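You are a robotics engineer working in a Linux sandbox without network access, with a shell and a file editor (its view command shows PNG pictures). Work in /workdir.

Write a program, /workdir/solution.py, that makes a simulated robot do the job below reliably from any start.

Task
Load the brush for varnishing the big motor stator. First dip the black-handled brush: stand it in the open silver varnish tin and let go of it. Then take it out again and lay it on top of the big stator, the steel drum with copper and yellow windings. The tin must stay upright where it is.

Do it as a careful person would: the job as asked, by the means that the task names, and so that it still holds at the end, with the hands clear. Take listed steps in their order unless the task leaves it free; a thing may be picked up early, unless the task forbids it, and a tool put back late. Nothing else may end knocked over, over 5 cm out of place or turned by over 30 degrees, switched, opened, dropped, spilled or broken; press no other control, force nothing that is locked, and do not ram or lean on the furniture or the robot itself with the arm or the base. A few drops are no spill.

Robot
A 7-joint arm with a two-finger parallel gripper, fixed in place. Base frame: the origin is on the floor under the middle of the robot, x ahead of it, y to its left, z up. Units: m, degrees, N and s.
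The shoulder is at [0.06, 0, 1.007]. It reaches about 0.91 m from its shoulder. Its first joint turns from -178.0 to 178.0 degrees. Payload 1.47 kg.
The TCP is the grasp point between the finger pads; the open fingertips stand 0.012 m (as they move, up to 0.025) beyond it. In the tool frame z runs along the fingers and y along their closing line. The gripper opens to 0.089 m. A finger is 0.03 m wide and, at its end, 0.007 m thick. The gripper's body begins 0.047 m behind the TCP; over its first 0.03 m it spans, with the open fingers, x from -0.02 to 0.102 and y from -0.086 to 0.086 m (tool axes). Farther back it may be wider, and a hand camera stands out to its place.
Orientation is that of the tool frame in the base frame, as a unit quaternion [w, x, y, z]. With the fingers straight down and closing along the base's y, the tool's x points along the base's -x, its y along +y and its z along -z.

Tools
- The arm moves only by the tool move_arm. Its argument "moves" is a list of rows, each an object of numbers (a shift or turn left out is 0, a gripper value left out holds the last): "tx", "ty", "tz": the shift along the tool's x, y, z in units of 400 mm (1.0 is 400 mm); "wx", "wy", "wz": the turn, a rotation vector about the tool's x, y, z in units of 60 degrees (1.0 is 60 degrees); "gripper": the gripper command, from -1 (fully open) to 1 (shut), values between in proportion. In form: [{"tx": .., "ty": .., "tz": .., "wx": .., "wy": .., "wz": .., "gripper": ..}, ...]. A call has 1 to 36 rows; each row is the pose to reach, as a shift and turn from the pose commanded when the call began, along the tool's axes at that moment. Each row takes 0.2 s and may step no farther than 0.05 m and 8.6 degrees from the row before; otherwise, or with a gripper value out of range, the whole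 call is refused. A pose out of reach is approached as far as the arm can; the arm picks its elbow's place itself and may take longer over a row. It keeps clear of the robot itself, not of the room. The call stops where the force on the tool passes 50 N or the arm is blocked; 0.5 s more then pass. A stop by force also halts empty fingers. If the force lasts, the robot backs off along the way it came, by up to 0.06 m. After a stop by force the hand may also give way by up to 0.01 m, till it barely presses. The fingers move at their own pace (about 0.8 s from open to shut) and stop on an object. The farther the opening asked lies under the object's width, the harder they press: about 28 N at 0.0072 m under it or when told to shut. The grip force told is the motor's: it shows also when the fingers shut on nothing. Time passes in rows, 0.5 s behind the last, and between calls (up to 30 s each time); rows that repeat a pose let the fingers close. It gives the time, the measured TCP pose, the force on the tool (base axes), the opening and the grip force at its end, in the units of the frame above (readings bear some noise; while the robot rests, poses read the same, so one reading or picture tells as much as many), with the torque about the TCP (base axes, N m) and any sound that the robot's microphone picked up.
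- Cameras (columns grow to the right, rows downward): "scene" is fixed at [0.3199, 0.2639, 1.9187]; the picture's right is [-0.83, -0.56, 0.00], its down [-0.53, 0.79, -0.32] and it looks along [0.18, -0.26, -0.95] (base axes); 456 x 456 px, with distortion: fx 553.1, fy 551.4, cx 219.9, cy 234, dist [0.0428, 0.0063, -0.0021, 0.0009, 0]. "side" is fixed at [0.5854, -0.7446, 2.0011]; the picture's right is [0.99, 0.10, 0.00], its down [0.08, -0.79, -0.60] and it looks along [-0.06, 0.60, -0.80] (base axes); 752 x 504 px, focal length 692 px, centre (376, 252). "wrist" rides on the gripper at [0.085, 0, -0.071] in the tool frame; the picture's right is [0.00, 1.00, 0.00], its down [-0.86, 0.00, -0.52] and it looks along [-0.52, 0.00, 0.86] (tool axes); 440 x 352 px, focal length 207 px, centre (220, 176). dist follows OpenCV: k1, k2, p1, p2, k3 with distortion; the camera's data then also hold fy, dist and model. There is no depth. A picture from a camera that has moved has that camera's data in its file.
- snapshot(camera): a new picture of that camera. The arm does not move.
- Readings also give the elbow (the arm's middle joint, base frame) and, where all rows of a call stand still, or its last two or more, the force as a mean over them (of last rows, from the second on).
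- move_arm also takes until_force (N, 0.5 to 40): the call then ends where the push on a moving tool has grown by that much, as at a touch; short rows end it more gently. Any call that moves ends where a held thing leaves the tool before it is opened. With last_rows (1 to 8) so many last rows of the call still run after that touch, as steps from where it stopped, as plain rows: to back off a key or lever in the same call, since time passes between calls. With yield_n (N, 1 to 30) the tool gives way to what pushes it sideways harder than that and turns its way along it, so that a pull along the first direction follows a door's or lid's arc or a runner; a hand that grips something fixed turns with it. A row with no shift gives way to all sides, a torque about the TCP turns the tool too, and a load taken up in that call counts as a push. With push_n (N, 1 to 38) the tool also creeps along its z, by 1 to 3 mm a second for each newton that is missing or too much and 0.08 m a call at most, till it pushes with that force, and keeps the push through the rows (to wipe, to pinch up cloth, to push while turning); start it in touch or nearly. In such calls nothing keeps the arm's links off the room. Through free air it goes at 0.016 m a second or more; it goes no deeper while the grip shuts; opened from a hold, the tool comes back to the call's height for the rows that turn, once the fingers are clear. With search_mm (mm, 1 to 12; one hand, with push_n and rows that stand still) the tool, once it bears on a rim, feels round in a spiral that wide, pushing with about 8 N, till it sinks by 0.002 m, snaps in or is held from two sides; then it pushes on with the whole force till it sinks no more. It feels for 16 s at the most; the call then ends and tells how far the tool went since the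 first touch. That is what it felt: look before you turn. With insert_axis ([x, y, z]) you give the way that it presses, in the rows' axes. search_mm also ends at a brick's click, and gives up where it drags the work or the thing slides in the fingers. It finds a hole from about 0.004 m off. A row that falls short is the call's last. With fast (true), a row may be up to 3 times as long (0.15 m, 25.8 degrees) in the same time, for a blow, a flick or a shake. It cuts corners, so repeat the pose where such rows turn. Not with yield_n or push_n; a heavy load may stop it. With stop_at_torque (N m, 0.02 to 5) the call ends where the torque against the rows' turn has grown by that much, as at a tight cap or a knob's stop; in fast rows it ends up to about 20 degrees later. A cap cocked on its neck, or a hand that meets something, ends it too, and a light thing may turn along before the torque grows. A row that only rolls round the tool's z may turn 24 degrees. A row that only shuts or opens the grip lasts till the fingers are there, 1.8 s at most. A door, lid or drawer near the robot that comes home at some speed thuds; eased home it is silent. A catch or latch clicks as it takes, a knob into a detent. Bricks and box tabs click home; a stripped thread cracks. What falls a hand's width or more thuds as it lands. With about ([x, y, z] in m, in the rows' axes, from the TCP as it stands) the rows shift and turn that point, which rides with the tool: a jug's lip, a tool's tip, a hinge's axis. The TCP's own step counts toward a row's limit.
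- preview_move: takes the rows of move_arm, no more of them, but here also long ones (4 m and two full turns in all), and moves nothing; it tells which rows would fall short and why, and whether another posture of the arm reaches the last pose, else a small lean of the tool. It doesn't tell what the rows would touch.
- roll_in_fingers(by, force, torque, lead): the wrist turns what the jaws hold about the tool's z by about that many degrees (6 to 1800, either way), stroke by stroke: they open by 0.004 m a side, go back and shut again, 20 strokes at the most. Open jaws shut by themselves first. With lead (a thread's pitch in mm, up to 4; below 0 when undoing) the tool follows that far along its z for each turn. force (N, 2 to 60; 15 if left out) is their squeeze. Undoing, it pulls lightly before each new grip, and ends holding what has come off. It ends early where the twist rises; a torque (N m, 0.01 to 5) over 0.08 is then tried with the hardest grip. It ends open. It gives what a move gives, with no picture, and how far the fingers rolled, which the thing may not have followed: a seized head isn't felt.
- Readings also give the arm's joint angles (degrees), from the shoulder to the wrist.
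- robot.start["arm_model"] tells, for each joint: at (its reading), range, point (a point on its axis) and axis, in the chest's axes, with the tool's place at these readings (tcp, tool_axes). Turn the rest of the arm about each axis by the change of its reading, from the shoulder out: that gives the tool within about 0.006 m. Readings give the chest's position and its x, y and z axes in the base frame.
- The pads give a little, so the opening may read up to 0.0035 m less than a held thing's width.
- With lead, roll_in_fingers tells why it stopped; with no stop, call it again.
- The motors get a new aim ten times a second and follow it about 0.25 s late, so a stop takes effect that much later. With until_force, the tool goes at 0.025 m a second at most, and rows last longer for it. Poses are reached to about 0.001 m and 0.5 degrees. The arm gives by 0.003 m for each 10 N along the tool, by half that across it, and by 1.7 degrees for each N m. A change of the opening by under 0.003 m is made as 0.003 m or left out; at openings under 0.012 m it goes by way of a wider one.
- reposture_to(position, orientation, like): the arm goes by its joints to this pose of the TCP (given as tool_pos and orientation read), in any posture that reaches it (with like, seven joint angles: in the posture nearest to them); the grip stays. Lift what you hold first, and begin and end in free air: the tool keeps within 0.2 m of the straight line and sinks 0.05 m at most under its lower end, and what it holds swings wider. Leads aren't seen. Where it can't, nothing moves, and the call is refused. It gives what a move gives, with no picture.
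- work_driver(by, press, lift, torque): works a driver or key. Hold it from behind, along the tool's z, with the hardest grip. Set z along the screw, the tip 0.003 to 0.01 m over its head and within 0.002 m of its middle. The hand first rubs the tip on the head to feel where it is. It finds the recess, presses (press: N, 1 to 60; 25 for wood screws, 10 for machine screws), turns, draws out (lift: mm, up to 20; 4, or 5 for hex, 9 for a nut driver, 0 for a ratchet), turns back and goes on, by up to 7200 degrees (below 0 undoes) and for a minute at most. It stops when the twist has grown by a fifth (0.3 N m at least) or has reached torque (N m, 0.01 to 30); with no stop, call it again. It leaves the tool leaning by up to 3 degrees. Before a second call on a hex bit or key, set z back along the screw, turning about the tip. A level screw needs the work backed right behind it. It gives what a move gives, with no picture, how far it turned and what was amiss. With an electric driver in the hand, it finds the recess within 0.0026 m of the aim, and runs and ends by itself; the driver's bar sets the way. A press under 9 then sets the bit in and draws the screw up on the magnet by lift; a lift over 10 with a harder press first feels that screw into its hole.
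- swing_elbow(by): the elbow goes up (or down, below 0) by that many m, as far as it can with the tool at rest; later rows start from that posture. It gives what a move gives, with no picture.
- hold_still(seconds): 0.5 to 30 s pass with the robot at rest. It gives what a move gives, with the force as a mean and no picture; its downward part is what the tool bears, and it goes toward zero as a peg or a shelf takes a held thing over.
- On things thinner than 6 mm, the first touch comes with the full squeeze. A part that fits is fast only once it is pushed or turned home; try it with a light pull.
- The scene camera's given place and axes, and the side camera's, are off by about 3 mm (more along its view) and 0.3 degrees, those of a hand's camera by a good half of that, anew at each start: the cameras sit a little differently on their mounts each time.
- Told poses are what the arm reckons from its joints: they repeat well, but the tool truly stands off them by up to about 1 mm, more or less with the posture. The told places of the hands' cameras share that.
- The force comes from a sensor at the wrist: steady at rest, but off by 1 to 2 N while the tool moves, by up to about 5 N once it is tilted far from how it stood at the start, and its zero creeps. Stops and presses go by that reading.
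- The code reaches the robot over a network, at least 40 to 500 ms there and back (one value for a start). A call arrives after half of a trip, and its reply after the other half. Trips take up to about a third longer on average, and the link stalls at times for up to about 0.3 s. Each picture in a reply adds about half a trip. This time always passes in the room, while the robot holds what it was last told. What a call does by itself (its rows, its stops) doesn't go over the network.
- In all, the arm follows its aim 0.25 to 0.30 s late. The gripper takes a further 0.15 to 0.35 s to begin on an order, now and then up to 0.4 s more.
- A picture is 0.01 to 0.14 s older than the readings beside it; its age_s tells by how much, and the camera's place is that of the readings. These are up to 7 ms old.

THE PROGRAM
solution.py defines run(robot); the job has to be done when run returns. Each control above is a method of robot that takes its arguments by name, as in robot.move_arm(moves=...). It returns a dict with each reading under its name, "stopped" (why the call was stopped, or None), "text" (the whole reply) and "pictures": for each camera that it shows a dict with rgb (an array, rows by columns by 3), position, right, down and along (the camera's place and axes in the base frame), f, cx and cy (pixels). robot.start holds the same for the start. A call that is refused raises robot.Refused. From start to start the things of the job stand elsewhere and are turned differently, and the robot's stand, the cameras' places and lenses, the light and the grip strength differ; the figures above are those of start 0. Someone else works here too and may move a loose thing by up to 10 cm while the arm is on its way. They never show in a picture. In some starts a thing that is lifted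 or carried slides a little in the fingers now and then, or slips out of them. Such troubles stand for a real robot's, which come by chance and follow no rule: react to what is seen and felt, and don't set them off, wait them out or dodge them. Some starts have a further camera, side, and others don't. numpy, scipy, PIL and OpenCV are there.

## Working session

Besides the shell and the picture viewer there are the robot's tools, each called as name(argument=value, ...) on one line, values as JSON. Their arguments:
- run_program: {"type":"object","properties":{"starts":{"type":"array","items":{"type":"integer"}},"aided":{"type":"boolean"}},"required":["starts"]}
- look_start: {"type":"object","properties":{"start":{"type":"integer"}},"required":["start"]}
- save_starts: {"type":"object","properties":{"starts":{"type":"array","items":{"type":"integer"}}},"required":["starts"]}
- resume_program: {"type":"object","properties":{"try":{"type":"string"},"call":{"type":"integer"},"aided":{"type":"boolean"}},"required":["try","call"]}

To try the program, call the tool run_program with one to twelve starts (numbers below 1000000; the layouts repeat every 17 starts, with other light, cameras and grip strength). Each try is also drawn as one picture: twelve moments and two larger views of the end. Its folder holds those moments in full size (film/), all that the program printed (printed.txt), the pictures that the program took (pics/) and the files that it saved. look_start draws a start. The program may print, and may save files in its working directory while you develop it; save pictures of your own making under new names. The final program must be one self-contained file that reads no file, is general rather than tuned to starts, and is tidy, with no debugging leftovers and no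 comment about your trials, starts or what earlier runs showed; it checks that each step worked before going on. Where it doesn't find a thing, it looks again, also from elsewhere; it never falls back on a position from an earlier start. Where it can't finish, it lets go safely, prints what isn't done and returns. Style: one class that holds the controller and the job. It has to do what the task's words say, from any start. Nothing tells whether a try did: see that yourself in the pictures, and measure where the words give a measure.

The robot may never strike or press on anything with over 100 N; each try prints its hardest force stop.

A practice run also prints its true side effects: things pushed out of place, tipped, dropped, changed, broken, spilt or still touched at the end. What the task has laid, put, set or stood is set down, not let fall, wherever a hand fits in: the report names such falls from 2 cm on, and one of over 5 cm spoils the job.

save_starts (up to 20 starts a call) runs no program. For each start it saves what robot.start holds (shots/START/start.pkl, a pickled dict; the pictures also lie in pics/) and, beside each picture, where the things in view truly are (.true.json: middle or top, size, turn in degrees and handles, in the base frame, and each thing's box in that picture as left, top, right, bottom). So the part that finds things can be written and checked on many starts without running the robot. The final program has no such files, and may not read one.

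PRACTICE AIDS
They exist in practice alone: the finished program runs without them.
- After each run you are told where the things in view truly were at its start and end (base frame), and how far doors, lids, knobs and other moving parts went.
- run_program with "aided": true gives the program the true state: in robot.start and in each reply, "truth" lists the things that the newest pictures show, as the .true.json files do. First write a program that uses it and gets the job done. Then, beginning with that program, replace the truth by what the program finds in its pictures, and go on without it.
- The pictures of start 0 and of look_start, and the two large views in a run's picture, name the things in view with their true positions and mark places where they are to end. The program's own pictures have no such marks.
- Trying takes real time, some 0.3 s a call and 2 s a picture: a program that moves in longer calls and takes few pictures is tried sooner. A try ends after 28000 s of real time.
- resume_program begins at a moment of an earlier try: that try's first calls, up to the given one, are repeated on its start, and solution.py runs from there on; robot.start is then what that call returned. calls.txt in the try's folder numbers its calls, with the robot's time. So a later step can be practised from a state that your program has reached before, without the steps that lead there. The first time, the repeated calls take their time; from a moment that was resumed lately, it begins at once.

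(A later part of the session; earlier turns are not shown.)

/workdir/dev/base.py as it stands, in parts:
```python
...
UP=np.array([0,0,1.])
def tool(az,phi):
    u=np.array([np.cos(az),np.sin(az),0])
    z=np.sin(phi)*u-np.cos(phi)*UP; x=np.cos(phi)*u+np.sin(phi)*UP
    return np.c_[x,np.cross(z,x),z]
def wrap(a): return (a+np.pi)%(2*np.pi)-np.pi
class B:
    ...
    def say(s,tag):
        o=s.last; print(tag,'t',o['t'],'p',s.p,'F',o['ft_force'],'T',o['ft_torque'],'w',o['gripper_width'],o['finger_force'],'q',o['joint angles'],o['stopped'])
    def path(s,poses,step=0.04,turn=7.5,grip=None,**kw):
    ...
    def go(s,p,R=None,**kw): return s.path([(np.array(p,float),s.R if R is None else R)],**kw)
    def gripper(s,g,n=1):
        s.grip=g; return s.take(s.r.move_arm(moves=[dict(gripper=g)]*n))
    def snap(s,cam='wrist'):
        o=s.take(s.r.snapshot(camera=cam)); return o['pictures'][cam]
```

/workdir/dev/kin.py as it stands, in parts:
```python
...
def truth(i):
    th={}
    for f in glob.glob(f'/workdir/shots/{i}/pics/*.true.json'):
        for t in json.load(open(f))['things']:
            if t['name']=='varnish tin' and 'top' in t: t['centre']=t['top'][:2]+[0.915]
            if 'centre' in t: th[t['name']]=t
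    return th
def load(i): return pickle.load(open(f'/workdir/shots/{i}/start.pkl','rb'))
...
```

View /workdir/dev/c1.png

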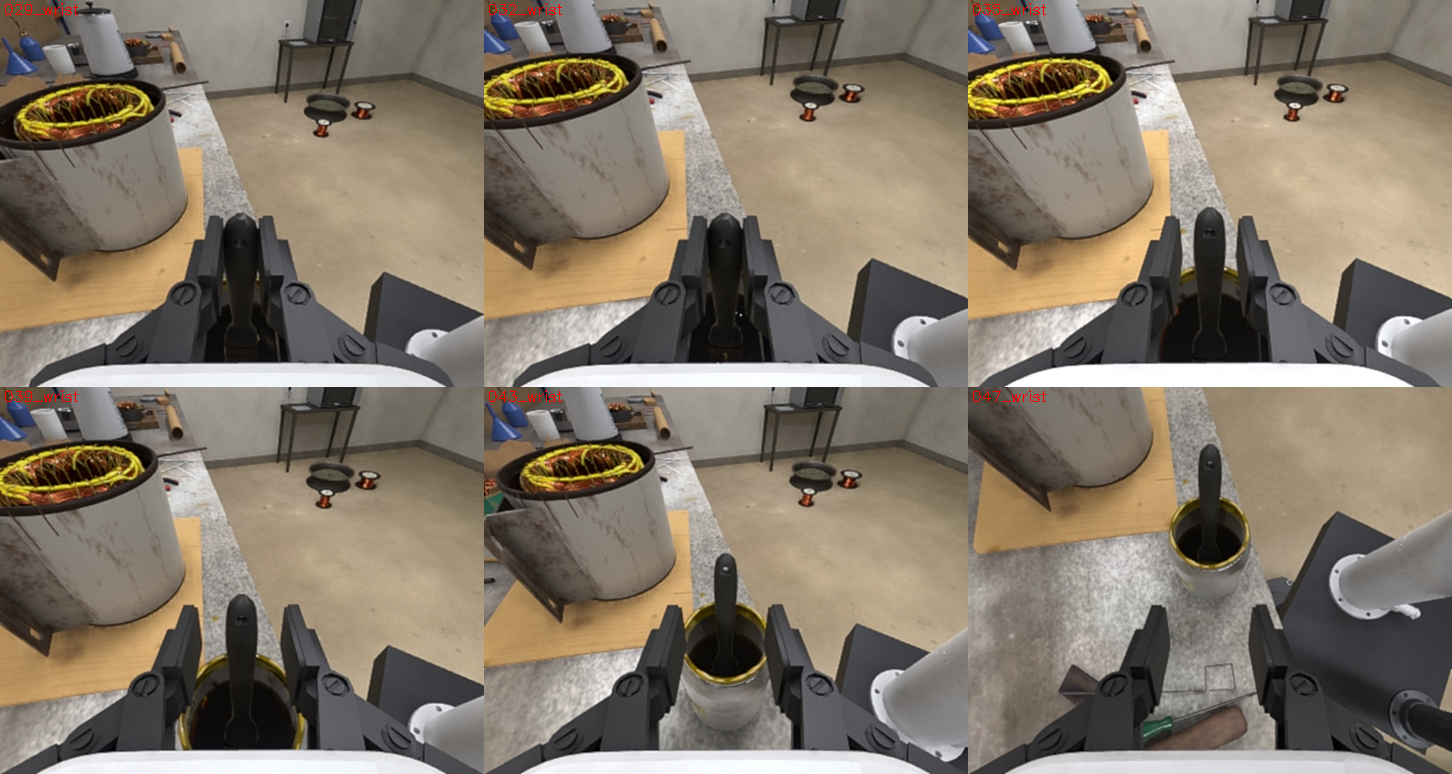

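View /workdir/runs/004_start1/film.png

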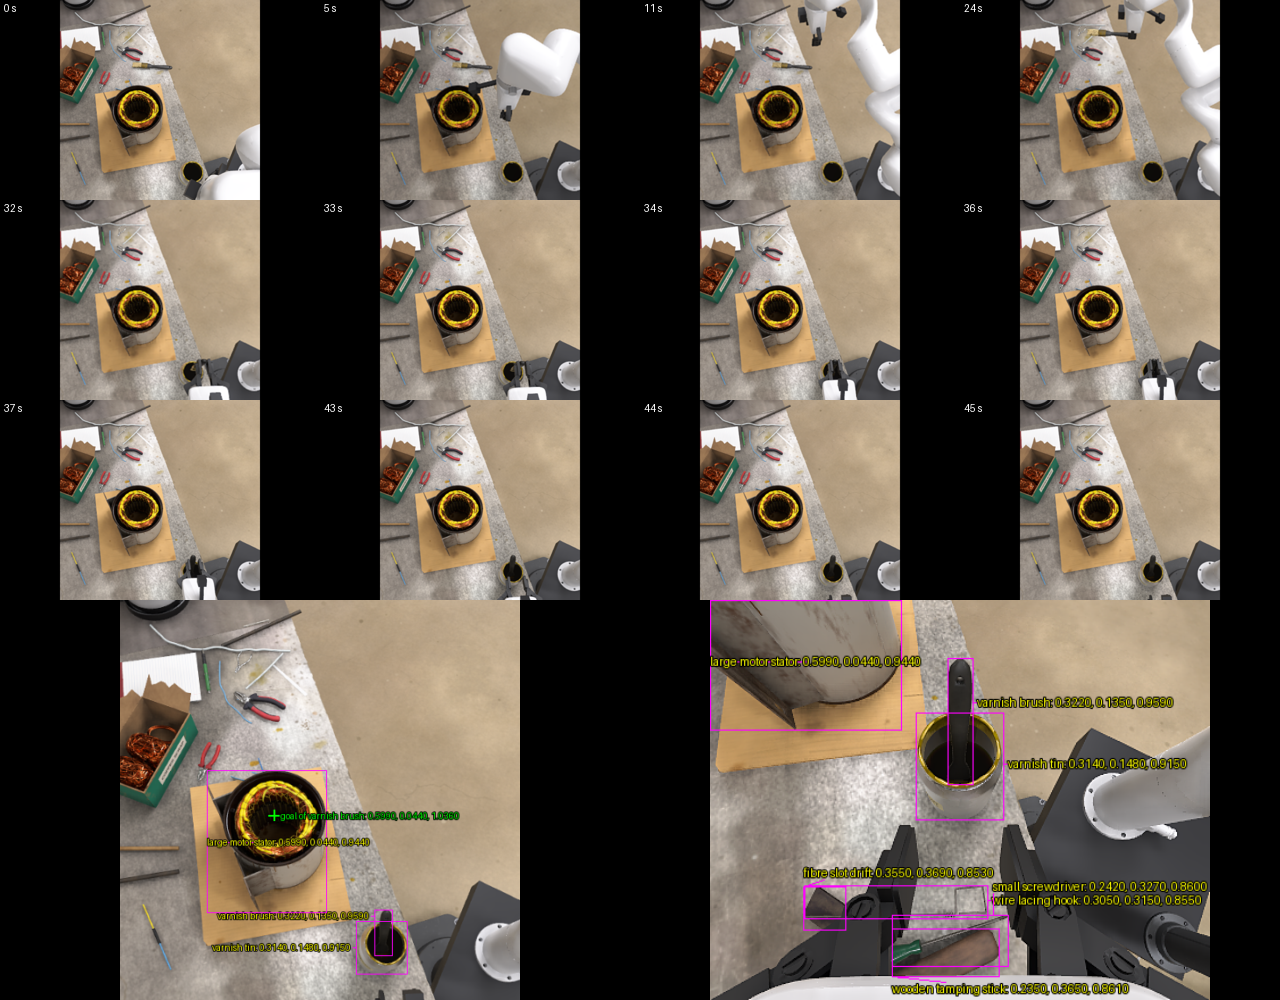

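```bash
cd /workdir; python3 - <<'E'
import cv2, numpy as np
a=cv2.imread('runs/004_start1/pics/040_side.png'); b=cv2.imread('runs/003_start1/pics/024_side.png')
c=cv2.imread('shots/9/pics/000_scene.png')[0:130,220:370]; d=cv2.imread('shots/13/pics/000_scene.png')[0:130,50:200]; e=cv2.imread('shots/12/pics/000_scene.png')[190:330,0:150][:130]
top=np.hstack([a,b]); bot=np.hstack([cv2.resize(x,(501,434),interpolation=cv2.INTER_CUBIC) for x in (c,d,e)])
cv2.imwrite('dev/c1.png',np.vstack([top[:,:1503],bot]))
E
```

```text
(no output)
```

View /workdir/dev/c1.png

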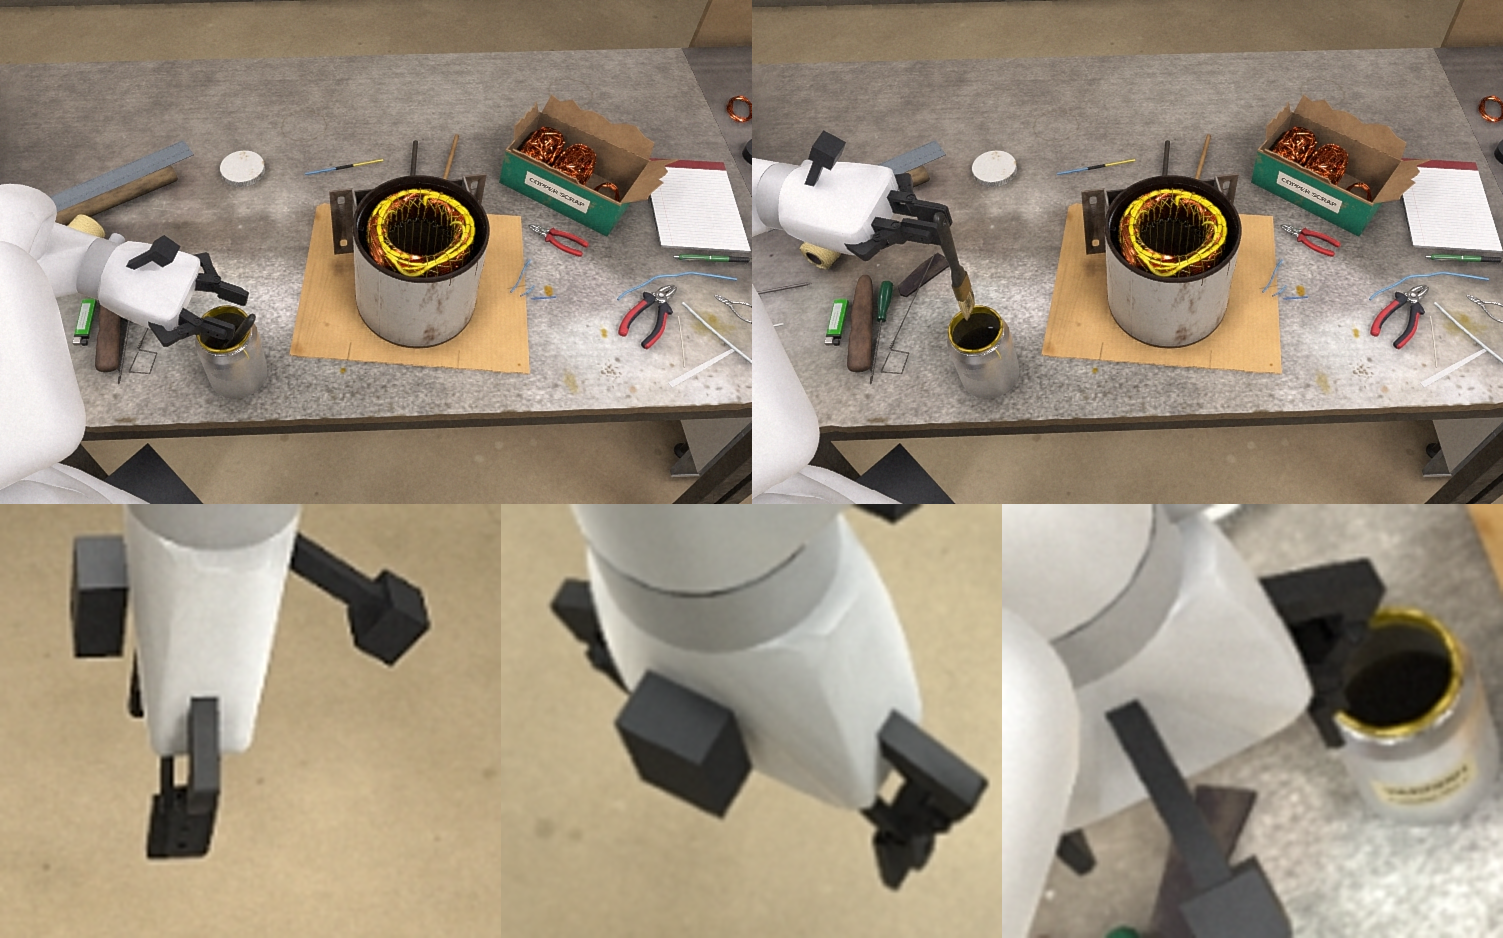

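```bash
cd /workdir; cat > dev/vis.py <<'E'
import numpy as np, cv2, json
def loadpic(path):
    c=json.load(open(path[:-4]+'.json')); c={k:(np.array(v) if isinstance(v,list) else v) for k,v in c.items()}
    c['rgb']=cv2.imread(path)[:,:,::-1].copy(); return c
def project(c,P):
    d=np.asarray(P)-c['position']; z=d@c['along']; x=d@c['right']/z; y=d@c['down']/z
    if 'dist' in c:
        k1,k2,p1,p2,k3=c['dist']; r=x*x+y*y; g=1+r*(k1+r*(k2+r*k3))
        x,y=x*g+2*p1*x*y+p2*(r+2*x*x),y*g+p1*(r+2*y*y)+2*p2*x*y
    return np.stack([c['cx']+c['f']*x,c['cy']+c.get('fy',c['f'])*y],-1)
def rectify(c,o,ex,ey,nx,ny,res):
    X,Y=np.meshgrid((np.arange(nx)-nx/2)*res,(np.arange(ny)-ny/2)*res)
    uv=project(c,np.asarray(o)+X[...,None]*np.asarray(ex)+Y[...,None]*np.asarray(ey)).astype(np.float32)
    return cv2.remap(c['rgb'],uv[...,0]-.5,uv[...,1]-.5,cv2.INTER_CUBIC)
def grid(im,res,step=0.01):
    im=im.copy(); h,w=im.shape[:2]; n=int(round(step/res))
    for k in range(-40,41):
        L=10 if k%5==0 else 4
        cv2.line(im,(w//2+k*n,h//2-L),(w//2+k*n,h//2+L),(0,255,255),1); cv2.line(im,(w//2-L,h//2+k*n),(w//2+L,h//2+k*n),(0,255,255),1)
    return im
E
cd dev; python3 - <<'E'
from vis import *; from kin import *
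ims=[]
for i in (7,13,10):
    s=load(i); t=truth(i)['large motor stator']; c=t['centre'][:2]+[1.035]
    ims.append(grid(rectify(s['pictures']['scene'],c,[1,0,0],[0,-1,0],500,500,0.0005),0.0005))
c=loadpic('../runs/003_start1/pics/007_wrist.png'); y=np.radians(23); d=np.array([np.cos(y),np.sin(y),0])
a=rectify(c,np.array([0.668,-0.245,0.856])+0.02*d,d,np.cross(d,[0,0,1]),1000,200,0.00025)
c=loadpic('../runs/003_start1/pics/009_wrist.png')
b=rectify(c,np.array([0.668,-0.245,0.856])+0.02*d,d,np.cross(d,[0,0,1]),1000,200,0.00025)
c=loadpic('../runs/003_start1/pics/020_wrist.png')
e=grid(rectify(c,[0.314,0.148,0.98],[1,0,0],[0,-1,0],500,400,0.00025),0.00025)
cv2.imwrite('c1.png',np.vstack([np.hstack(ims),np.hstack([np.vstack([grid(a,0.00025),grid(b,0.00025)]),e])])[:,:,::-1])
# pole position
for i,uv in ((9,(407,300)),(13,(380,92)),(7,(365,78))):
    c=load(i)['pictures']['scene']; r=c['along']+c['right']*(uv[0]-c['cx'])/c['f']+c['down']*(uv[1]-c['cy'])/c['f']
    print(c['position']+r*(0.74-c['position'][2])/r[2])
E
```

```text
[-0.10734083  0.15624792  0.74      ]
[-0.10940599  0.17593509  0.74      ]
[-0.08871616  0.18522472  0.74      ]
```

View /workdir/dev/c1.png

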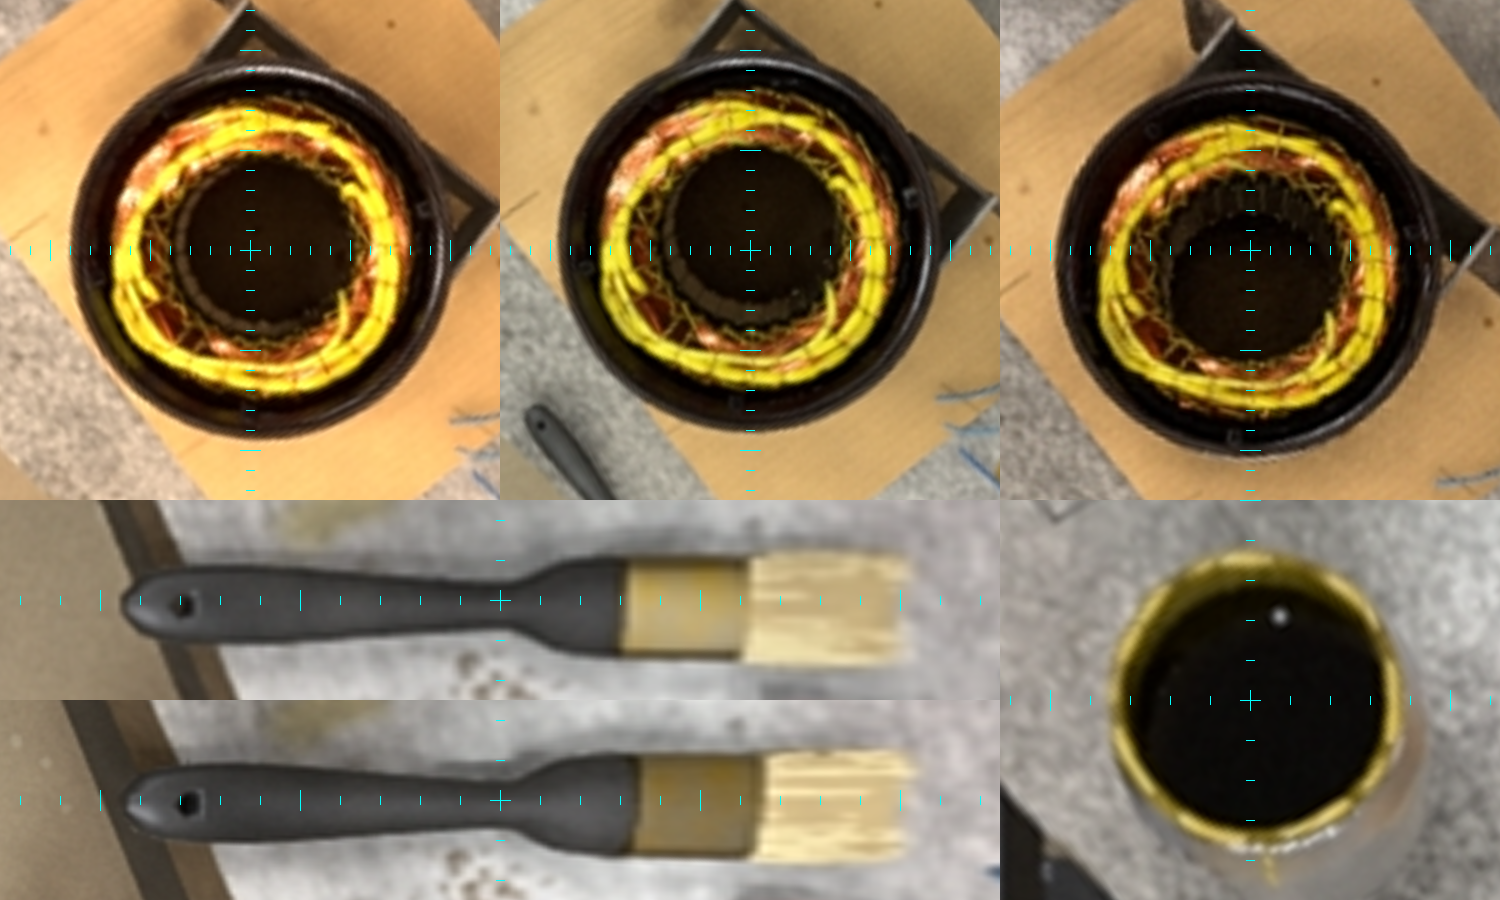

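```bash
cd /workdir; tail -4 runs/004_start1/calls.txt; cat dev/base.py > solution.py; cat >> solution.py <<'E'
def run(robot):
    s=B(robot); s.grip=0
    tin=np.array([0.314,0.148,0.85]); st=np.array([0.601,0.044,1.035])
    a2=np.arctan2(tin[1],tin[0]-0.06)-np.pi/2; u=np.array([np.cos(a2),np.sin(a2),0])
    p0,R0=s.p.copy(),s.R.copy()
    s.go(s.p+UP*0.08,grip=1)
    s.go(np.r_[st[:2]-[0.1,0],1.12],tool(-np.pi/2,0)); s.snap()
    print(robot.preview_move(moves=[dict(tz=-0.3),dict(tz=-0.3,wz=2),dict(tz=-0.3,wz=-2.5)]))
    for r in (-0.10,-0.092,-0.08,-0.068,-0.058,-0.048,-0.03,0,0.048,0.058,0.068,0.08,0.092):
        s.go(np.r_[st[:2]+[r,0],1.072],tool(-np.pi/2,0))
        s.go(np.r_[st[:2]+[r,0],1.035],tool(-np.pi/2,0),until_force=2.5); print(r,round(s.p[2]-0.025,4),s.last['ft_force'],bool(s.last['stopped']))
        s.go(np.r_[st[:2]+[r,0],1.072],tool(-np.pi/2,0))
    s.go(np.r_[st[:2]-[0.1,0],1.14],tool(-np.pi/2,0))
    s.path([(p0+UP*0.08,R0),(p0,R0)],grip=0)
    R=tool(a2,np.radians(63)); c=tin+0.015*u+0.109*UP
    p=c+R[:,0]*0.058-R[:,2]*0.018
    s.path([(p-R[:,2]*0.05,R),(p,R)]); s.snap(); s.gripper(1); s.say('regrip'); s.snap()
    def rel():
        s.snap(); t=s.truth['varnish brush']; print('   rel',s.R.T@(np.array(t['centre'])-s.p),t['tilt'],t['yaw'],s.truth['varnish tin']['centre'])
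    rel()
    s.go(s.p+R[:,0]*0.01-u*0.004); s.go(np.r_[tin[:2]-u[:2]*0.018,1.07],tool(a2,np.radians(88))); s.go(s.p+UP*0.13); rel()
    s.go(s.p,tool(a2,0)); rel()
    R=tool(-np.pi/2,0); p=st+R[:,0]*0.075
    s.go(np.r_[p[:2],1.11],R); rel(); s.say('over')
    s.go(np.r_[p[:2],1.07],R)
    s.go(np.r_[p[:2],1.04],R,until_force=1.5); s.say('touch'); rel()
    s.gripper(0.2); rel(); print(s.truth['varnish brush'])
    s.go(s.p+UP*0.05); rel(); print(s.truth['varnish brush']); s.snap('scene'); s.snap('side')
E
```

```text
38 42.9 s snapshot
39 44.3 s move_arm
40 44.4 s snapshot
41 44.5 s snapshot
```

resume_program(try="004_start1", call=39, aided=true)

```text
start 1: the program ran to its end; ended at 117 s after 67 calls; force stops 0; side effects: none; picture: runs/005_start1/film.png
truly, at the start (base frame, m): varnish brush middle [0.668, -0.245, 0.856], turned 23.0 degrees; large motor stator middle [0.599, 0.044, 0.944], turned -38.0 degrees; varnish tin middle [0.314, 0.148, 0.915], turned -120.0 degrees; wire lacing hook middle [0.305, 0.315, 0.855], turned -149.0 degrees; small screwdriver middle [0.242, 0.327, 0.86], turned -133.0 degrees; wooden tamping stick middle [0.235, 0.365, 0.861], turned -127.0 degrees; fibre slot drift middle [0.355, 0.369, 0.853], turned 2.0 degrees; gas lighter middle [0.206, 0.392, 0.855], turned -133.0 degrees
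truly, at the end (base frame, m): varnish brush middle [0.601, 0.026, 1.04], turned 90.0 degrees; varnish tin top [0.314, 0.148, 0.854], turned -120.0 degrees; large motor stator middle [0.599, 0.044, 0.944], turned -38.0 degrees; varnish brush bristles middle [0.601, 0.12, 1.04], turned to 0.3 degrees (shut -40.0, open 40.0); cardboard sheet middle [0.621, 0.066, 0.852], turned -52.0 degrees; blue wire offcut middle [0.731, -0.084, 0.853], turned 174.0 degrees; blue wire offcut middle [0.748, -0.058, 0.855], turned -169.0 degrees; blue wire offcut middle [0.739, -0.111, 0.851], turned 137.0 degrees; small red pliers handle middle [0.847, -0.064, 0.855], turned to 0.0 degrees (shut 0.0, open 32.0); small red pliers middle [0.86, -0.055, 0.855], turned 101.0 degrees; combination pliers middle [0.831, -0.239, 0.857], turned -13.0 degrees; varnish tin middle [0.314, 0.148, 0.915], turned -120.0 degrees; combination pliers handle middle [0.825, -0.269, 0.857], turned to -0.0 degrees (shut 0.0, open 32.0); tangled copper wad middle [0.966, -0.004, 0.899], turned -84.0 degrees; steel pin punch middle [0.816, 0.237, 0.855], turned 38.0 degrees; wooden stirring stick middle [0.865, 0.192, 0.854], turned 28.0 degrees
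truly, parts that move: lighter button slides from 0 (shut) to 4 (open) mm: -0 at the start, -0 to -0 on the way, -0 at the end; diagonal pliers handle turns from 0 (shut) to 32 (open) degrees: 0 at the start, 0 to 0 on the way, 0 at the end; small red pliers handle turns from 0 (shut) to 32 (open) degrees: 0 at the start, 0 to 0 on the way, 0 at the end; combination pliers handle turns from 0 (shut) to 32 (open) degrees: -0 at the start, -0 to -0 on the way, -0 at the end; varnish brush bristles turns from -40 (shut) to 40 (open) degrees: 0.3 at the start, 0.3 to 0.3 on the way, 0.3 at the end
059, 0.855], 'size': [0.078, 0.006, 0.003], 'yaw': -169.0, 'tilt': 0, 'foot_top_z': [0.853, 0.856]}, {'name': 'blue wire offcut', 'centre': [0.739, -0.111, 0.851], 'size': [0.04, 0.003, 0.003], 'yaw': 137.0, 'tilt': 0, 'foot_top_z': [0.85, 0.853]}, {'name': 'wire lacing hook', 'centre': [0.305, 0.315, 0.855], 'size': [0.223, 0.035, 0.01], 'yaw': -149.0, 'tilt': 0, 'foot_top_z': [0.85, 0.861]}, {'name': 'fibre slot drift', 'centre': [0.355, 0.369, 0.853], 'size': [0.099, 0.038, 0.006], 'yaw': 2.0, 'tilt': 0, 'foot_top_z': [0.85, 0.856]}, {'name': 'small red pliers handle', 'centre': [0.847, -0.064, 0.855], 'moves': 'turns', 'axis': [0.0, 0.0, -1.0], 'pivot': [0.85, -0.03, 0.855], 'now': 0.0, 'shut_open': [0.0, 32.0]}], 'pictures': {}}
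-0.1 1.0344 [-0.3, 0.2, 0.5] True
-0.092 1.0346 [-0.5, 0.3, 1.7] True
-0.08 1.0336 [-0.2, 0.4, 0.5] True
-0.068 1.0335 [0.0, 0.5, 0.4] True
-0.058 1.0335 [-1.1, 0.5, 3.4] True
-0.048 1.0335 [-0.8, 0.3, 2.5] True
-0.03 1.0095 [-0.2, 0.3, 0.0] False
0 1.0107 [0.2, 0.1, 0.6] False
0.048 1.0335 [-0.1, 0.3, 0.0] True
0.058 1.0334 [-0.4, 0.6, 1.9] True
0.068 1.0334 [-1.0, 0.3, 3.9] True
0.08 1.0326 [0.1, 0.5, 0.2] True
0.092 1.0346 [-0.2, 0.4, 0.5] True
regrip t 100.1 p [0.3273 0.1255 1.0181] F [-0.3, -0.3, -3.0] T [-0.33, -0.21, 0.05] w 0.02 28.2 q [20.4, -23.2, 40.1, 141.7, -40.1, 89.6, 127.0] None
   rel [-0.0579 -0.0004  0.0166] 63 119.0 [0.314, 0.148, 0.915]
   rel [-0.0577 -0.0003  0.0163] 88 117.0 [0.314, 0.148, 0.915]
   rel [-0.0575  0.0005  0.0168] 0 120.0 [0.314, 0.148, 0.915]
   rel [-0.0578 -0.0001  0.0165] 0 90.0 [0.314, 0.148, 0.915]
over t 110.6 p [ 0.5997 -0.0318  1.1107] F [-0.1, 0.3, -0.4] T [-0.07, 0.0, 0.0] w 0.02 27.4 q [4.9, 14.4, -10.2, 75.5, 2.4, 90.3, 85.1] None
touch t 113.8 p [ 0.6011 -0.0309  1.0603] F [0.1, 0.3, -0.2] T [-0.08, 0.02, 0.0] w 0.02 28.2 q [5.4, 12.9, -10.0, 85.8, 2.2, 81.5, 85.3] stopped in row 1: the force on the tool changed by as much as was asked; the commanded pose now lies on the row's line, as far along as the tool got
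   rel [-0.0579  0.0003  0.0161] 0 90.0 [0.314, 0.148, 0.915]
   rel [-0.0572  0.0003  0.02  ] 4 90.0 [0.314, 0.148, 0.915]
{'name': 'varnish brush', 'centre': [0.601, 0.026, 1.04], 'size': [0.151, 0.027, 0.012], 'yaw': 90.0, 'tilt': 4, 'foot_top_z': [1.033, 1.048]}
   rel [-0.0577  0.0001  0.07  ] 4 90.0 [0.314, 0.148, 0.915]
{'name': 'varnish brush', 'centre': [0.601, 0.026, 1.04], 'size': [0.151, 0.027, 0.012], 'yaw': 90.0, 'tilt': 4, 'foot_top_z': [1.033, 1.048]}
```

```bash
cd /workdir; head -c 900 runs/005_start1/printed.txt; echo; cat dev/base.py > solution.py; cat >> solution.py <<'E'
SH=np.array([0.06,0,1.007])
def unit(a): return np.array([np.cos(a),np.sin(a),0])
def radial(p): return np.arctan2(p[1]-SH[1],p[0]-SH[0])
def stretch(p,R):
    c=p-0.247*R[:,2]-SH; a=c@R[:,2]; return np.hypot(a,np.linalg.norm(c-a*R[:,2])-0.076)
def eased(p,R,lim=0.635):
    ax=np.cross(unit(radial(p)),UP)
    for a in np.radians(np.arange(0,70,1)):
        R2=Ro.from_rotvec(ax*a).as_matrix()@R
        if stretch(p,R2)<=lim: return R2
    return R2
class Lost(Exception): pass
class J(B):
    def take(s,o):
        super().take(o)
        t=s.truth.get('varnish brush')
        if t and 'tool_pos' in o and hasattr(s,'log'):
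            c=np.array(t['centre']); tin=s.truth.get('varnish tin',{}).get('centre')
            rel=s.R.T@(c-s.p); s.rel=rel
            s.log.append(f"t {o['t']} p {s.p} w {o['gripper_width']} brush {c} y{t['yaw']} t{t['tilt']} rel {rel} tin {tin} {o['stopped'] or ''} {o.get('sound','')}")
            extra=[k for k in o if k not in KNOWN]
            if extra: s.log.append(str({k:o[k] for k in extra}))
            if o['stopped'] and 'left' in o['stopped']: print(o['text'])
        return o
    def travel(s,p,rho,phi=0,**kw):
        p0=s.p.copy(); n=12; P=[]
        for k in range(1,n+1):
            q=p0+(p-p0)*k/n; r=s.rho+(rho-s.rho)*k/n; f=s.phi+(phi-s.phi)*k/n
            P.append((q,eased(q,tool(radial(q)+r,f))))
        s.rho,s.phi=rho,phi
        return s.path(P,**kw)
    def note(s,x): s.log.append('== '+x)
    def held(s):
        if s.last['gripper_width']<0.008: raise Lost()
    def brush(s):
        s.snap('scene'); s.snap(); b=s.truth['varnish brush']; return np.array(b['centre']),np.radians(b['yaw'])
    def pick(s):
        s.note('pick')
        for it in range(4):
            c,yaw=s.brush(); g=c-unit(yaw)*0.058
            rho=wrap(yaw+np.pi-radial(g)+0.35)-0.35
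            if it==0 or np.linalg.norm(g-g0)>0.03:
                if s.p[2]<1.12: s.travel(np.r_[s.p[:2],1.13],s.rho)
                s.travel(np.r_[g[:2],1.13],rho,grip=-0.6); s.snap()
                s.travel(np.r_[g[:2],1.0],rho); g0=g; continue
            s.travel(np.r_[g[:2],0.92],rho,grip=0.1)
            c2,yaw2=s.brush()
            if np.linalg.norm(c2-c)<0.003: break
            g0=g
        R=eased(np.r_[g[:2],0.876],tool(yaw+np.pi,0),0.645)
        s.go(np.r_[g[:2],0.885],R); s.go(np.r_[g[:2],0.871],R,until_force=3); s.go(s.p+UP*0.002,R)
        s.gripper(1); s.snap(); s.held()
        s.travel(s.p+UP*0.05,rho); s.held(); s.snap()
        s.travel(np.r_[s.p[:2],1.12],rho); s.held(); s.snap()
    def dip(s):
        s.note('dip')
        s.snap('scene'); tin=np.array(s.truth['varnish tin']['centre']); tin[2]=0.85
        rho=np.radians(-100); a=radial(tin)+rho; u=unit(a)
        s.travel(np.r_[tin[:2]+0.0*u[:2],1.12],rho); s.held(); s.snap()
        tin=np.array(s.truth['varnish tin']['centre']); tin[2]=0.85
        def pose(tu,tz,lean):
            R=tool(a,np.pi/2-np.radians(lean)); return tin+UP*tz+u*tu-R@(s.rel+[-0.116,0,0]),R
        p,R=pose(0,0.15,3)
        s.path([(p,tool(a,np.radians(30))),(p,R)]); s.held(); s.snap()
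        s.path([pose(0,0.11,5),pose(-0.02,0.03,16),pose(-0.026,0.02,20)]); s.held(); s.snap()
        s.path([pose(-0.026,0.0,20)],until_force=2); s.held(); s.snap()
        s.gripper(0.0); s.snap()
        s.R63=R=tool(a,np.radians(63)); s.pg=tin+0.015*u+0.109*UP+R[:,0]*0.058-R[:,2]*0.016
        s.go(s.pg-R[:,2]*0.07,R); s.snap(); s.snap('scene'); s.take(s.r.hold_still(seconds=1.5))
        s.note('regrip'); s.go(s.pg,R); s.snap(); s.gripper(1); s.snap(); s.held()
        s.path([pose(-0.025,0.025,20),pose(0,0.11,5),pose(0,0.15,3)]); s.held(); s.snap()
        s.rho,s.phi=rho,np.radians(87)
        s.travel(s.p,rho,np.radians(30)); s.held(); s.travel(np.r_[s.p[:2],1.12],rho,0); s.held(); s.snap()
    def lay(s):
        s.note('lay')
        st=np.array(s.truth['large motor stator']['centre']); st[2]=1.035
        R=tool(radial(st)-np.radians(100),0); p=st+R[:,0]*0.066
        s.travel(np.r_[p[:2],1.11],np.radians(-100)+radial(st)-radial(p)); s.held(); s.snap()
        s.go(np.r_[p[:2],1.07],R); s.held(); s.go(np.r_[p[:2],1.05],R,until_force=2); s.held(); s.snap()
        s.gripper(0.1); s.travel(s.p+UP*0.08,s.rho); s.snap(); s.snap('scene')
KNOWN=['stopped', 'text', 't', 'tool_pos', 'orientation', 'ft_force', 'ft_torque', 'gripper_width', 'finger_force', 'joint angles', 'elbow', "joints allow a turn about the tool's z of", 'chest position', 'chest axes', 'truth', 'pictures']
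def run(robot):
    s=J(robot); s.phi=0
    s.rho=wrap(np.arctan2(s.R[1,0],s.R[0,0])-radial(s.p)); 
    if s.rho*robot.start['joint angles'][6]>0: s.rho-=np.sign(s.rho)*2*np.pi
    try:
        s.pick(); s.dip(); s.lay()
    except Lost:
        s.note('LOST'); s.take(robot.hold_still(seconds=2)); s.snap(); s.snap('scene'); s.take(robot.hold_still(seconds=0.5))
    finally:
        open('log.txt','w').write('\n'.join(s.log))
E
```

```text
{'stopped': None, 'text': 'every row is in reach', 'every row is in reach': '', 'truth': [{'name': 'varnish brush', 'centre': [0.322, 0.135, 0.959], 'size': [0.151, 0.027, 0.012], 'yaw': 119.0, 'tilt': 63, 'foot_top_z': [0.889, 1.03]}, {'name': 'large motor stator', 'centre': [0.599, 0.044, 0.944], 'size': [0.242, 0.193, 0.182], 'yaw': -38.0, 'tilt': 0, 'foot_top_z': [0.853, 1.035]}, {'name': 'cardboard sheet', 'centre': [0.621, 0.066, 0.852], 'size': [0.364, 0.31, 0.004], 'yaw': -52.0, 'tilt': 0, 'foot_top_z': [0.85, 0.853]}, {'name': 'varnish tin', 'centre': [0.314, 0.148, 0.915], 'size': [0.087, 0.087, 0.13], 'yaw': -120.0, 'tilt': 0, 'foot_top_z': [0.85, 0.98]}, {'name': 'blue wire offcut', 'centre': [0.731, -0.085, 0.853], 'size': [0.035, 0.005, 0.005], 'yaw': 175.0, 'tilt': 4, 'foot_top_z': [0.85, 0.857]}, {'name': 'blue wire offcut', 'centre': [0.747, -0.059, 0.855], 'size': [0.07
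```

run_program(starts=[0,2,3,4,5,6], aided=true)

```text
start 0: the program ran to its end; ended at 47 s after 43 calls; force stops 0; side effects: varnish brush on the floor; varnish tin is still touched; green screwdriver is still touched; varnish brush was dropped, not set down; picture: runs/006_start0/film.png
truly, at the start (base frame, m): varnish brush middle [0.61, -0.207, 0.856], turned -7.0 degrees; large motor stator middle [0.564, 0.079, 0.944], turned -38.0 degrees; varnish tin middle [0.277, 0.187, 0.915], turned -113.0 degrees
truly, at the end (base frame, m): varnish brush middle [0.242, -0.438, 0.006], turned 102.0 degrees; varnish tin top [0.315, 0.166, 0.86], turned -94.0 degrees; large motor stator middle [0.564, 0.079, 0.944], turned -38.0 degrees; varnish tin middle [0.324, 0.168, 0.92], turned -94.0 degrees; wire lacing hook middle [0.27, 0.351, 0.855], turned -149.0 degrees; small screwdriver middle [0.208, 0.361, 0.858], turned -131.0 degrees; wooden tamping stick middle [0.2, 0.4, 0.861], turned -127.0 degrees; fibre slot drift middle [0.319, 0.404, 0.853], turned 2.0 degrees; gas lighter middle [0.17, 0.428, 0.855], turned -133.0 degrees
truly, parts that move: varnish brush bristles turns from -40 (shut) to 40 (open) degrees: 0.2 at the start, 0 to 0.6 on the way, 0.6 at the end; combination pliers handle turns from 0 (shut) to 32 (open) degrees: -0 at the start, -0 to -0 on the way, -0 at the end; small red pliers handle turns from 0 (shut) to 32 (open) degrees: 0 at the start, 0 to 0 on the way, 0 at the end; small steel pliers handle turns from 0 (shut) to 32 (open) degrees: -0 at the start, -0 to -0 on the way, -0 at the end; diagonal pliers handle turns from 0 (shut) to 32 (open) degrees: 0 at the start, 0 to 0 on the way,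 0 at the end

start 2: the program ran to its end; ended at 71 s after 55 calls; force stops 0; side effects: none; picture: runs/006_start2/film.png
truly, at the start (base frame, m): varnish brush middle [0.606, -0.252, 0.856], turned 47.0 degrees; large motor stator middle [0.528, 0.044, 0.944], turned -38.0 degrees; varnish tin middle [0.284, 0.163, 0.915], turned 127.0 degrees; wire lacing hook middle [0.235, 0.315, 0.855], turned -149.0 degrees; fibre slot drift middle [0.284, 0.369, 0.853], turned 2.0 degrees; small screwdriver middle [0.171, 0.327, 0.86], turned -133.0 degrees; wooden tamping stick middle [0.165, 0.365, 0.861], turned -127.0 degrees; lighter button middle [0.114, 0.361, 0.855], slid to -0.0 (shut 0.0, open 0.004); gas lighter middle [0.135, 0.392, 0.855], turned -133.0 degrees
truly, at the end (base frame, m): varnish brush middle [0.527, 0.035, 1.04], turned 85.0 degrees; large motor stator middle [0.528, 0.044, 0.944], turned -38.0 degrees; varnish brush bristles middle [0.536, 0.128, 1.04], turned to 0.2 degrees (shut -40.0, open 40.0); cardboard sheet middle [0.55, 0.066, 0.852], turned -52.0 degrees; blue wire offcut middle [0.66, -0.084, 0.853], turned 174.0 degrees; blue wire offcut middle [0.676, -0.059, 0.855], turned -169.0 degrees; blue wire offcut middle [0.668, -0.111, 0.851], turned 137.0 degrees; varnish tin middle [0.284, 0.163, 0.915], turned 128.0 degrees; small red pliers handle middle [0.776, -0.064, 0.855], turned to 0.0 degrees (shut 0.0, open 32.0); small red pliers middle [0.79, -0.055, 0.855], turned 101.0 degrees; combination pliers middle [0.76, -0.239, 0.857], turned -13.0 degrees; combination pliers handle middle [0.755, -0.269, 0.857], turned to -0.0 degrees (shut 0.0, open 32.0); tangled copper wad middle [0.895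, -0.004, 0.899], turned -84.0 degrees; steel pin punch middle [0.746, 0.237, 0.855], turned 38.0 degrees; wooden stirring stick middle [0.795, 0.192, 0.854], turned 28.0 degrees
truly, parts that move: lighter button slides from 0 (shut) to 4 (open) mm: -0 at the start, -0 to -0 on the way, -0 at the end; varnish brush bristles turns from -40 (shut) to 40 (open) degrees: 0.2 at the start, -2.1 to 0.3 on the way, 0.2 at the end; combination pliers handle turns from 0 (shut) to 32 (open) degrees: -0 at the start, -0 to -0 on the way, -0 at the end; small red pliers handle turns from 0 (shut) to 32 (open) degrees: 0 at the start, 0 to 0 on the way, 0 at the end; small steel pliers handle turns from 0 (shut) to 32 (open) degrees: -0 at the start, -0 to -0 on the way, -0 at the end; diagonal pliers handle turns from 0 (shut) to 32 (open) degrees: 0 at the start, 0 to 0 on the way, 0 at the end

start 3: the program ran to its end; ended at 67 s after 54 calls; force stops 0; side effects: none; picture: runs/006_start3/film.png
truly, at the start (base frame, m): varnish brush middle [0.651, -0.192, 0.856], turned 119.0 degrees; large motor stator middle [0.634, 0.079, 0.944], turned -38.0 degrees; varnish tin middle [0.332, 0.167, 0.915], turned 98.0 degrees; wire lacing hook middle [0.341, 0.351, 0.855], turned -149.0 degrees; fibre slot drift middle [0.39, 0.405, 0.853], turned 2.0 degrees; small screwdriver middle [0.277, 0.362, 0.86], turned -133.0 degrees; wooden tamping stick middle [0.27, 0.4, 0.861], turned -127.0 degrees; cardboard sheet middle [0.656, 0.102, 0.852], turned -52.0 degrees; gas lighter middle [0.241, 0.428, 0.855], turned -133.0 degrees
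truly, at the end (base frame, m): varnish brush middle [0.634, 0.069, 1.04], turned 88.0 degrees; varnish tin top [0.332, 0.167, 0.854], turned 98.0 degrees; large motor stator middle [0.634, 0.08, 0.944], turned -38.0 degrees; varnish brush bristles middle [0.637, 0.163, 1.04], turned to 0.2 degrees (shut -40.0, open 40.0); cardboard sheet middle [0.656, 0.102, 0.852], turned -52.0 degrees; blue wire offcut middle [0.766, -0.049, 0.853], turned 174.0 degrees; blue wire offcut middle [0.782, -0.023, 0.855], turned -169.0 degrees; blue wire offcut middle [0.774, -0.075, 0.851], turned 137.0 degrees; small red pliers handle middle [0.882, -0.029, 0.855], turned to 0.0 degrees (shut 0.0, open 32.0); small red pliers middle [0.896, -0.019, 0.855], turned 101.0 degrees; varnish tin middle [0.332, 0.167, 0.915], turned 98.0 degrees; combination pliers middle [0.867, -0.203, 0.857], turned -13.0 degrees; combination pliers handle middle [0.861, -0.233, 0.857], turned to -0.0 degrees (shut 0.0, open 32.0); tangled copper wad middle [1.001, 0.032, 0.899], turned -84.0 degrees; steel pin punch middle [0.852, 0.273, 0.855], turned 38.0 degrees; wooden stirring stick middle [0.901, 0.227, 0.854], turned 28.0 degrees
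truly, parts that move: varnish brush bristles turns from -40 (shut) to 40 (open) degrees: 0.2 at the start, -1.3 to 0.3 on the way, 0.2 at the end; small red pliers handle turns from 0 (shut) to 32 (open) degrees: 0 at the start, 0 to 0 on the way, 0 at the end; combination pliers handle turns from 0 (shut) to 32 (open) degrees: -0 at the start, -0 to -0 on the way, -0 at the end; small steel pliers handle turns from 0 (shut) to 32 (open) degrees: -0 at the start, -0 to -0 on the way, -0 at the end; diagonal pliers handle turns from 0 (shut) to 32 (open) degrees: 0 at the start, 0 to 0 on the way, 0 at the end

start 4: the program ran to its end; ended at 67 s after 54 calls; force stops 0; side effects: none; picture: runs/006_start4/film.png
truly, at the start (base frame, m): varnish brush middle [0.678, 0.319, 0.856], turned -176.0 degrees; large motor stator middle [0.442, 0.504, 0.944], turned 7.0 degrees; varnish tin middle [0.171, 0.337, 0.915], turned 91.0 degrees; wire lacing hook middle [0.043, 0.489, 0.855], turned -104.0 degrees
truly, at the end (base frame, m): varnish brush middle [0.447, 0.497, 1.04], turned 133.0 degrees; varnish tin top [0.171, 0.337, 0.854], turned 91.0 degrees; large motor stator middle [0.443, 0.505, 0.944], turned 7.0 degrees; varnish brush bristles middle [0.383, 0.566, 1.04], turned to 0.2 degrees (shut -40.0, open 40.0); cardboard sheet middle [0.442, 0.536, 0.852], turned -7.0 degrees; blue wire offcut middle [0.626, 0.507, 0.853], turned -141.0 degrees; blue wire offcut middle [0.62, 0.537, 0.855], turned -124.0 degrees; blue wire offcut middle [0.651, 0.494, 0.851], turned -178.0 degrees; small red pliers handle middle [0.694, 0.603, 0.855], turned to 0.0 degrees (shut 0.0, open 32.0); small red pliers middle [0.697, 0.62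, 0.855], turned 146.0 degrees; varnish tin middle [0.171, 0.337, 0.915], turned 91.0 degrees; combination pliers middle [0.807, 0.469, 0.857], turned 32.0 degrees; combination pliers handle middle [0.824, 0.444, 0.857], turned to -0.0 degrees (shut 0.0, open 32.0); tangled copper wad middle [0.736, 0.73, 0.899], turned -39.0 degrees; steel pin punch middle [0.459, 0.795, 0.855], turned 83.0 degrees; wooden stirring stick middle [0.526, 0.797, 0.854], turned 73.0 degrees
truly, parts that move: varnish brush bristles turns from -40 (shut) to 40 (open) degrees: 0.2 at the start, -0 to 8.6 on the way, 0.2 at the end; combination pliers handle turns from 0 (shut) to 32 (open) degrees: -0 at the start, -0 to -0 on the way, -0 at the end; small red pliers handle turns from 0 (shut) to 32 (open) degrees: 0 at the start, 0 to 0 on the way, 0 at the end; small steel pliers handle turns from 0 (shut) to 32 (open) degrees: -0 at the start, -0 to -0 on the way, -0 at the end; diagonal pliers handle turns from 0 (shut) to 32 (open) degrees: 0 at the start, 0 to 0 on the way, 0 at the end

start 5: the program ran to its end; ended at 79 s after 53 calls; force stops 0; side effects: none; picture: runs/006_start5/film.png
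truly, at the start (base frame, m): varnish brush middle [0.743, -0.252, 0.856], turned 44.0 degrees; varnish tin top [0.397, 0.146, 0.854], turned -49.0 degrees; large motor stator middle [0.67, 0.044, 0.944], turned -38.0 degrees
truly, at the end (base frame, m): varnish brush middle [0.669, 0.034, 1.04], turned 84.0 degrees; varnish tin top [0.397, 0.146, 0.854], turned -49.0 degrees; large motor stator middle [0.67, 0.044, 0.944], turned -38.0 degrees; varnish brush bristles middle [0.678, 0.127, 1.04], turned to 0.3 degrees (shut -40.0, open 40.0); cardboard sheet middle [0.691, 0.066, 0.852], turned -52.0 degrees; blue wire offcut middle [0.801, -0.084, 0.853], turned 175.0 degrees; blue wire offcut middle [0.818, -0.058, 0.855], turned -169.0 degrees; blue wire offcut middle [0.81, -0.11, 0.851], turned 137.0 degrees; small red pliers handle middle [0.917, -0.064, 0.855], turned to 0.0 degrees (shut 0.0, open 32.0); varnish tin middle [0.397, 0.146, 0.915], turned -49.0 degrees; small red pliers middle [0.931, -0.055, 0.855], turned 101.0 degrees; combination pliers middle [0.902, -0.239, 0.857], turned -13.0 degrees; combination pliers handle middle [0.896, -0.268, 0.857], turned to -0.0 degrees (shut 0.0, open 32.0); tangled copper wad middle [1.037, -0.004, 0.899], turned -84.0 degrees; steel pin punch middle [0.887, 0.238, 0.855], turned 38.0 degrees; wooden stirring stick middle [0.936, 0.192, 0.854], turned 28.0 degrees
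truly, parts that move: varnish brush bristles turns from -40 (shut) to 40 (open) degrees: 0.2 at the start, -1.5 to 0.3 on the way, 0.3 at the end; combination pliers handle turns from 0 (shut) to 32 (open) degrees: -0 at the start, -0 to -0 on the way, -0 at the end; small red pliers handle turns from 0 (shut) to 32 (open) degrees: 0 at the start, 0 to 0 on the way, 0 at the end; small steel pliers handle turns from 0 (shut) to 32 (open) degrees: -0 at the start, -0 to -0 on the way, -0 at the end; diagonal pliers handle turns from 0 (shut) to 32 (open) degrees: 0 at the start, 0 to 0 on the way, 0 at the end

start 6: the program ran to its end; ended at 72 s after 55 calls; force stops 0; side effects: none; picture: runs/006_start6/film.png
truly, at the start (base frame, m): varnish brush middle [0.555, -0.227, 0.856], turned -58.0 degrees; varnish tin top [0.418, 0.248, 0.854], turned -59.0 degrees; large motor stator middle [0.564, 0.009, 0.944], turned -38.0 degrees
truly, at the end (base frame, m): varnish brush middle [0.564, 0.001, 1.04], turned 80.0 degrees; large motor stator middle [0.564, 0.009, 0.944], turned -38.0 degrees; varnish brush bristles middle [0.579, 0.093, 1.04], turned to 0.3 degrees (shut -40.0, open 40.0); cardboard sheet middle [0.585, 0.031, 0.852], turned -52.0 degrees; blue wire offcut middle [0.695, -0.12, 0.853], turned 175.0 degrees; blue wire offcut middle [0.712, -0.094, 0.855], turned -169.0 degrees; blue wire offcut middle [0.703, -0.146, 0.851], turned 137.0 degrees; small red pliers handle middle [0.811, -0.099, 0.855], turned to 0.0 degrees (shut 0.0, open 32.0); small red pliers middle [0.825, -0.09, 0.855], turned 101.0 degrees; varnish tin middle [0.418, 0.248, 0.915], turned -59.0 degrees; combination pliers middle [0.796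, -0.274, 0.857], turned -13.0 degrees; combination pliers handle middle [0.79, -0.304, 0.857], turned to -0.0 degrees (shut 0.0, open 32.0); steel pin punch middle [0.781, 0.202, 0.855], turned 38.0 degrees; tangled copper wad middle [0.931, -0.039, 0.899], turned -84.0 degrees; wooden stirring stick middle [0.83, 0.157, 0.854], turned 28.0 degrees
truly, parts that move: varnish brush bristles turns from -40 (shut) to 40 (open) degrees: 0.2 at the start, -2 to 0.3 on the way, 0.3 at the end; combination pliers handle turns from 0 (shut) to 32 (open) degrees: -0 at the start, -0 to -0 on the way, -0 at the end; small red pliers handle turns from 0 (shut) to 32 (open) degrees: 0 at the start, 0 to 0 on the way, 0 at the end
```

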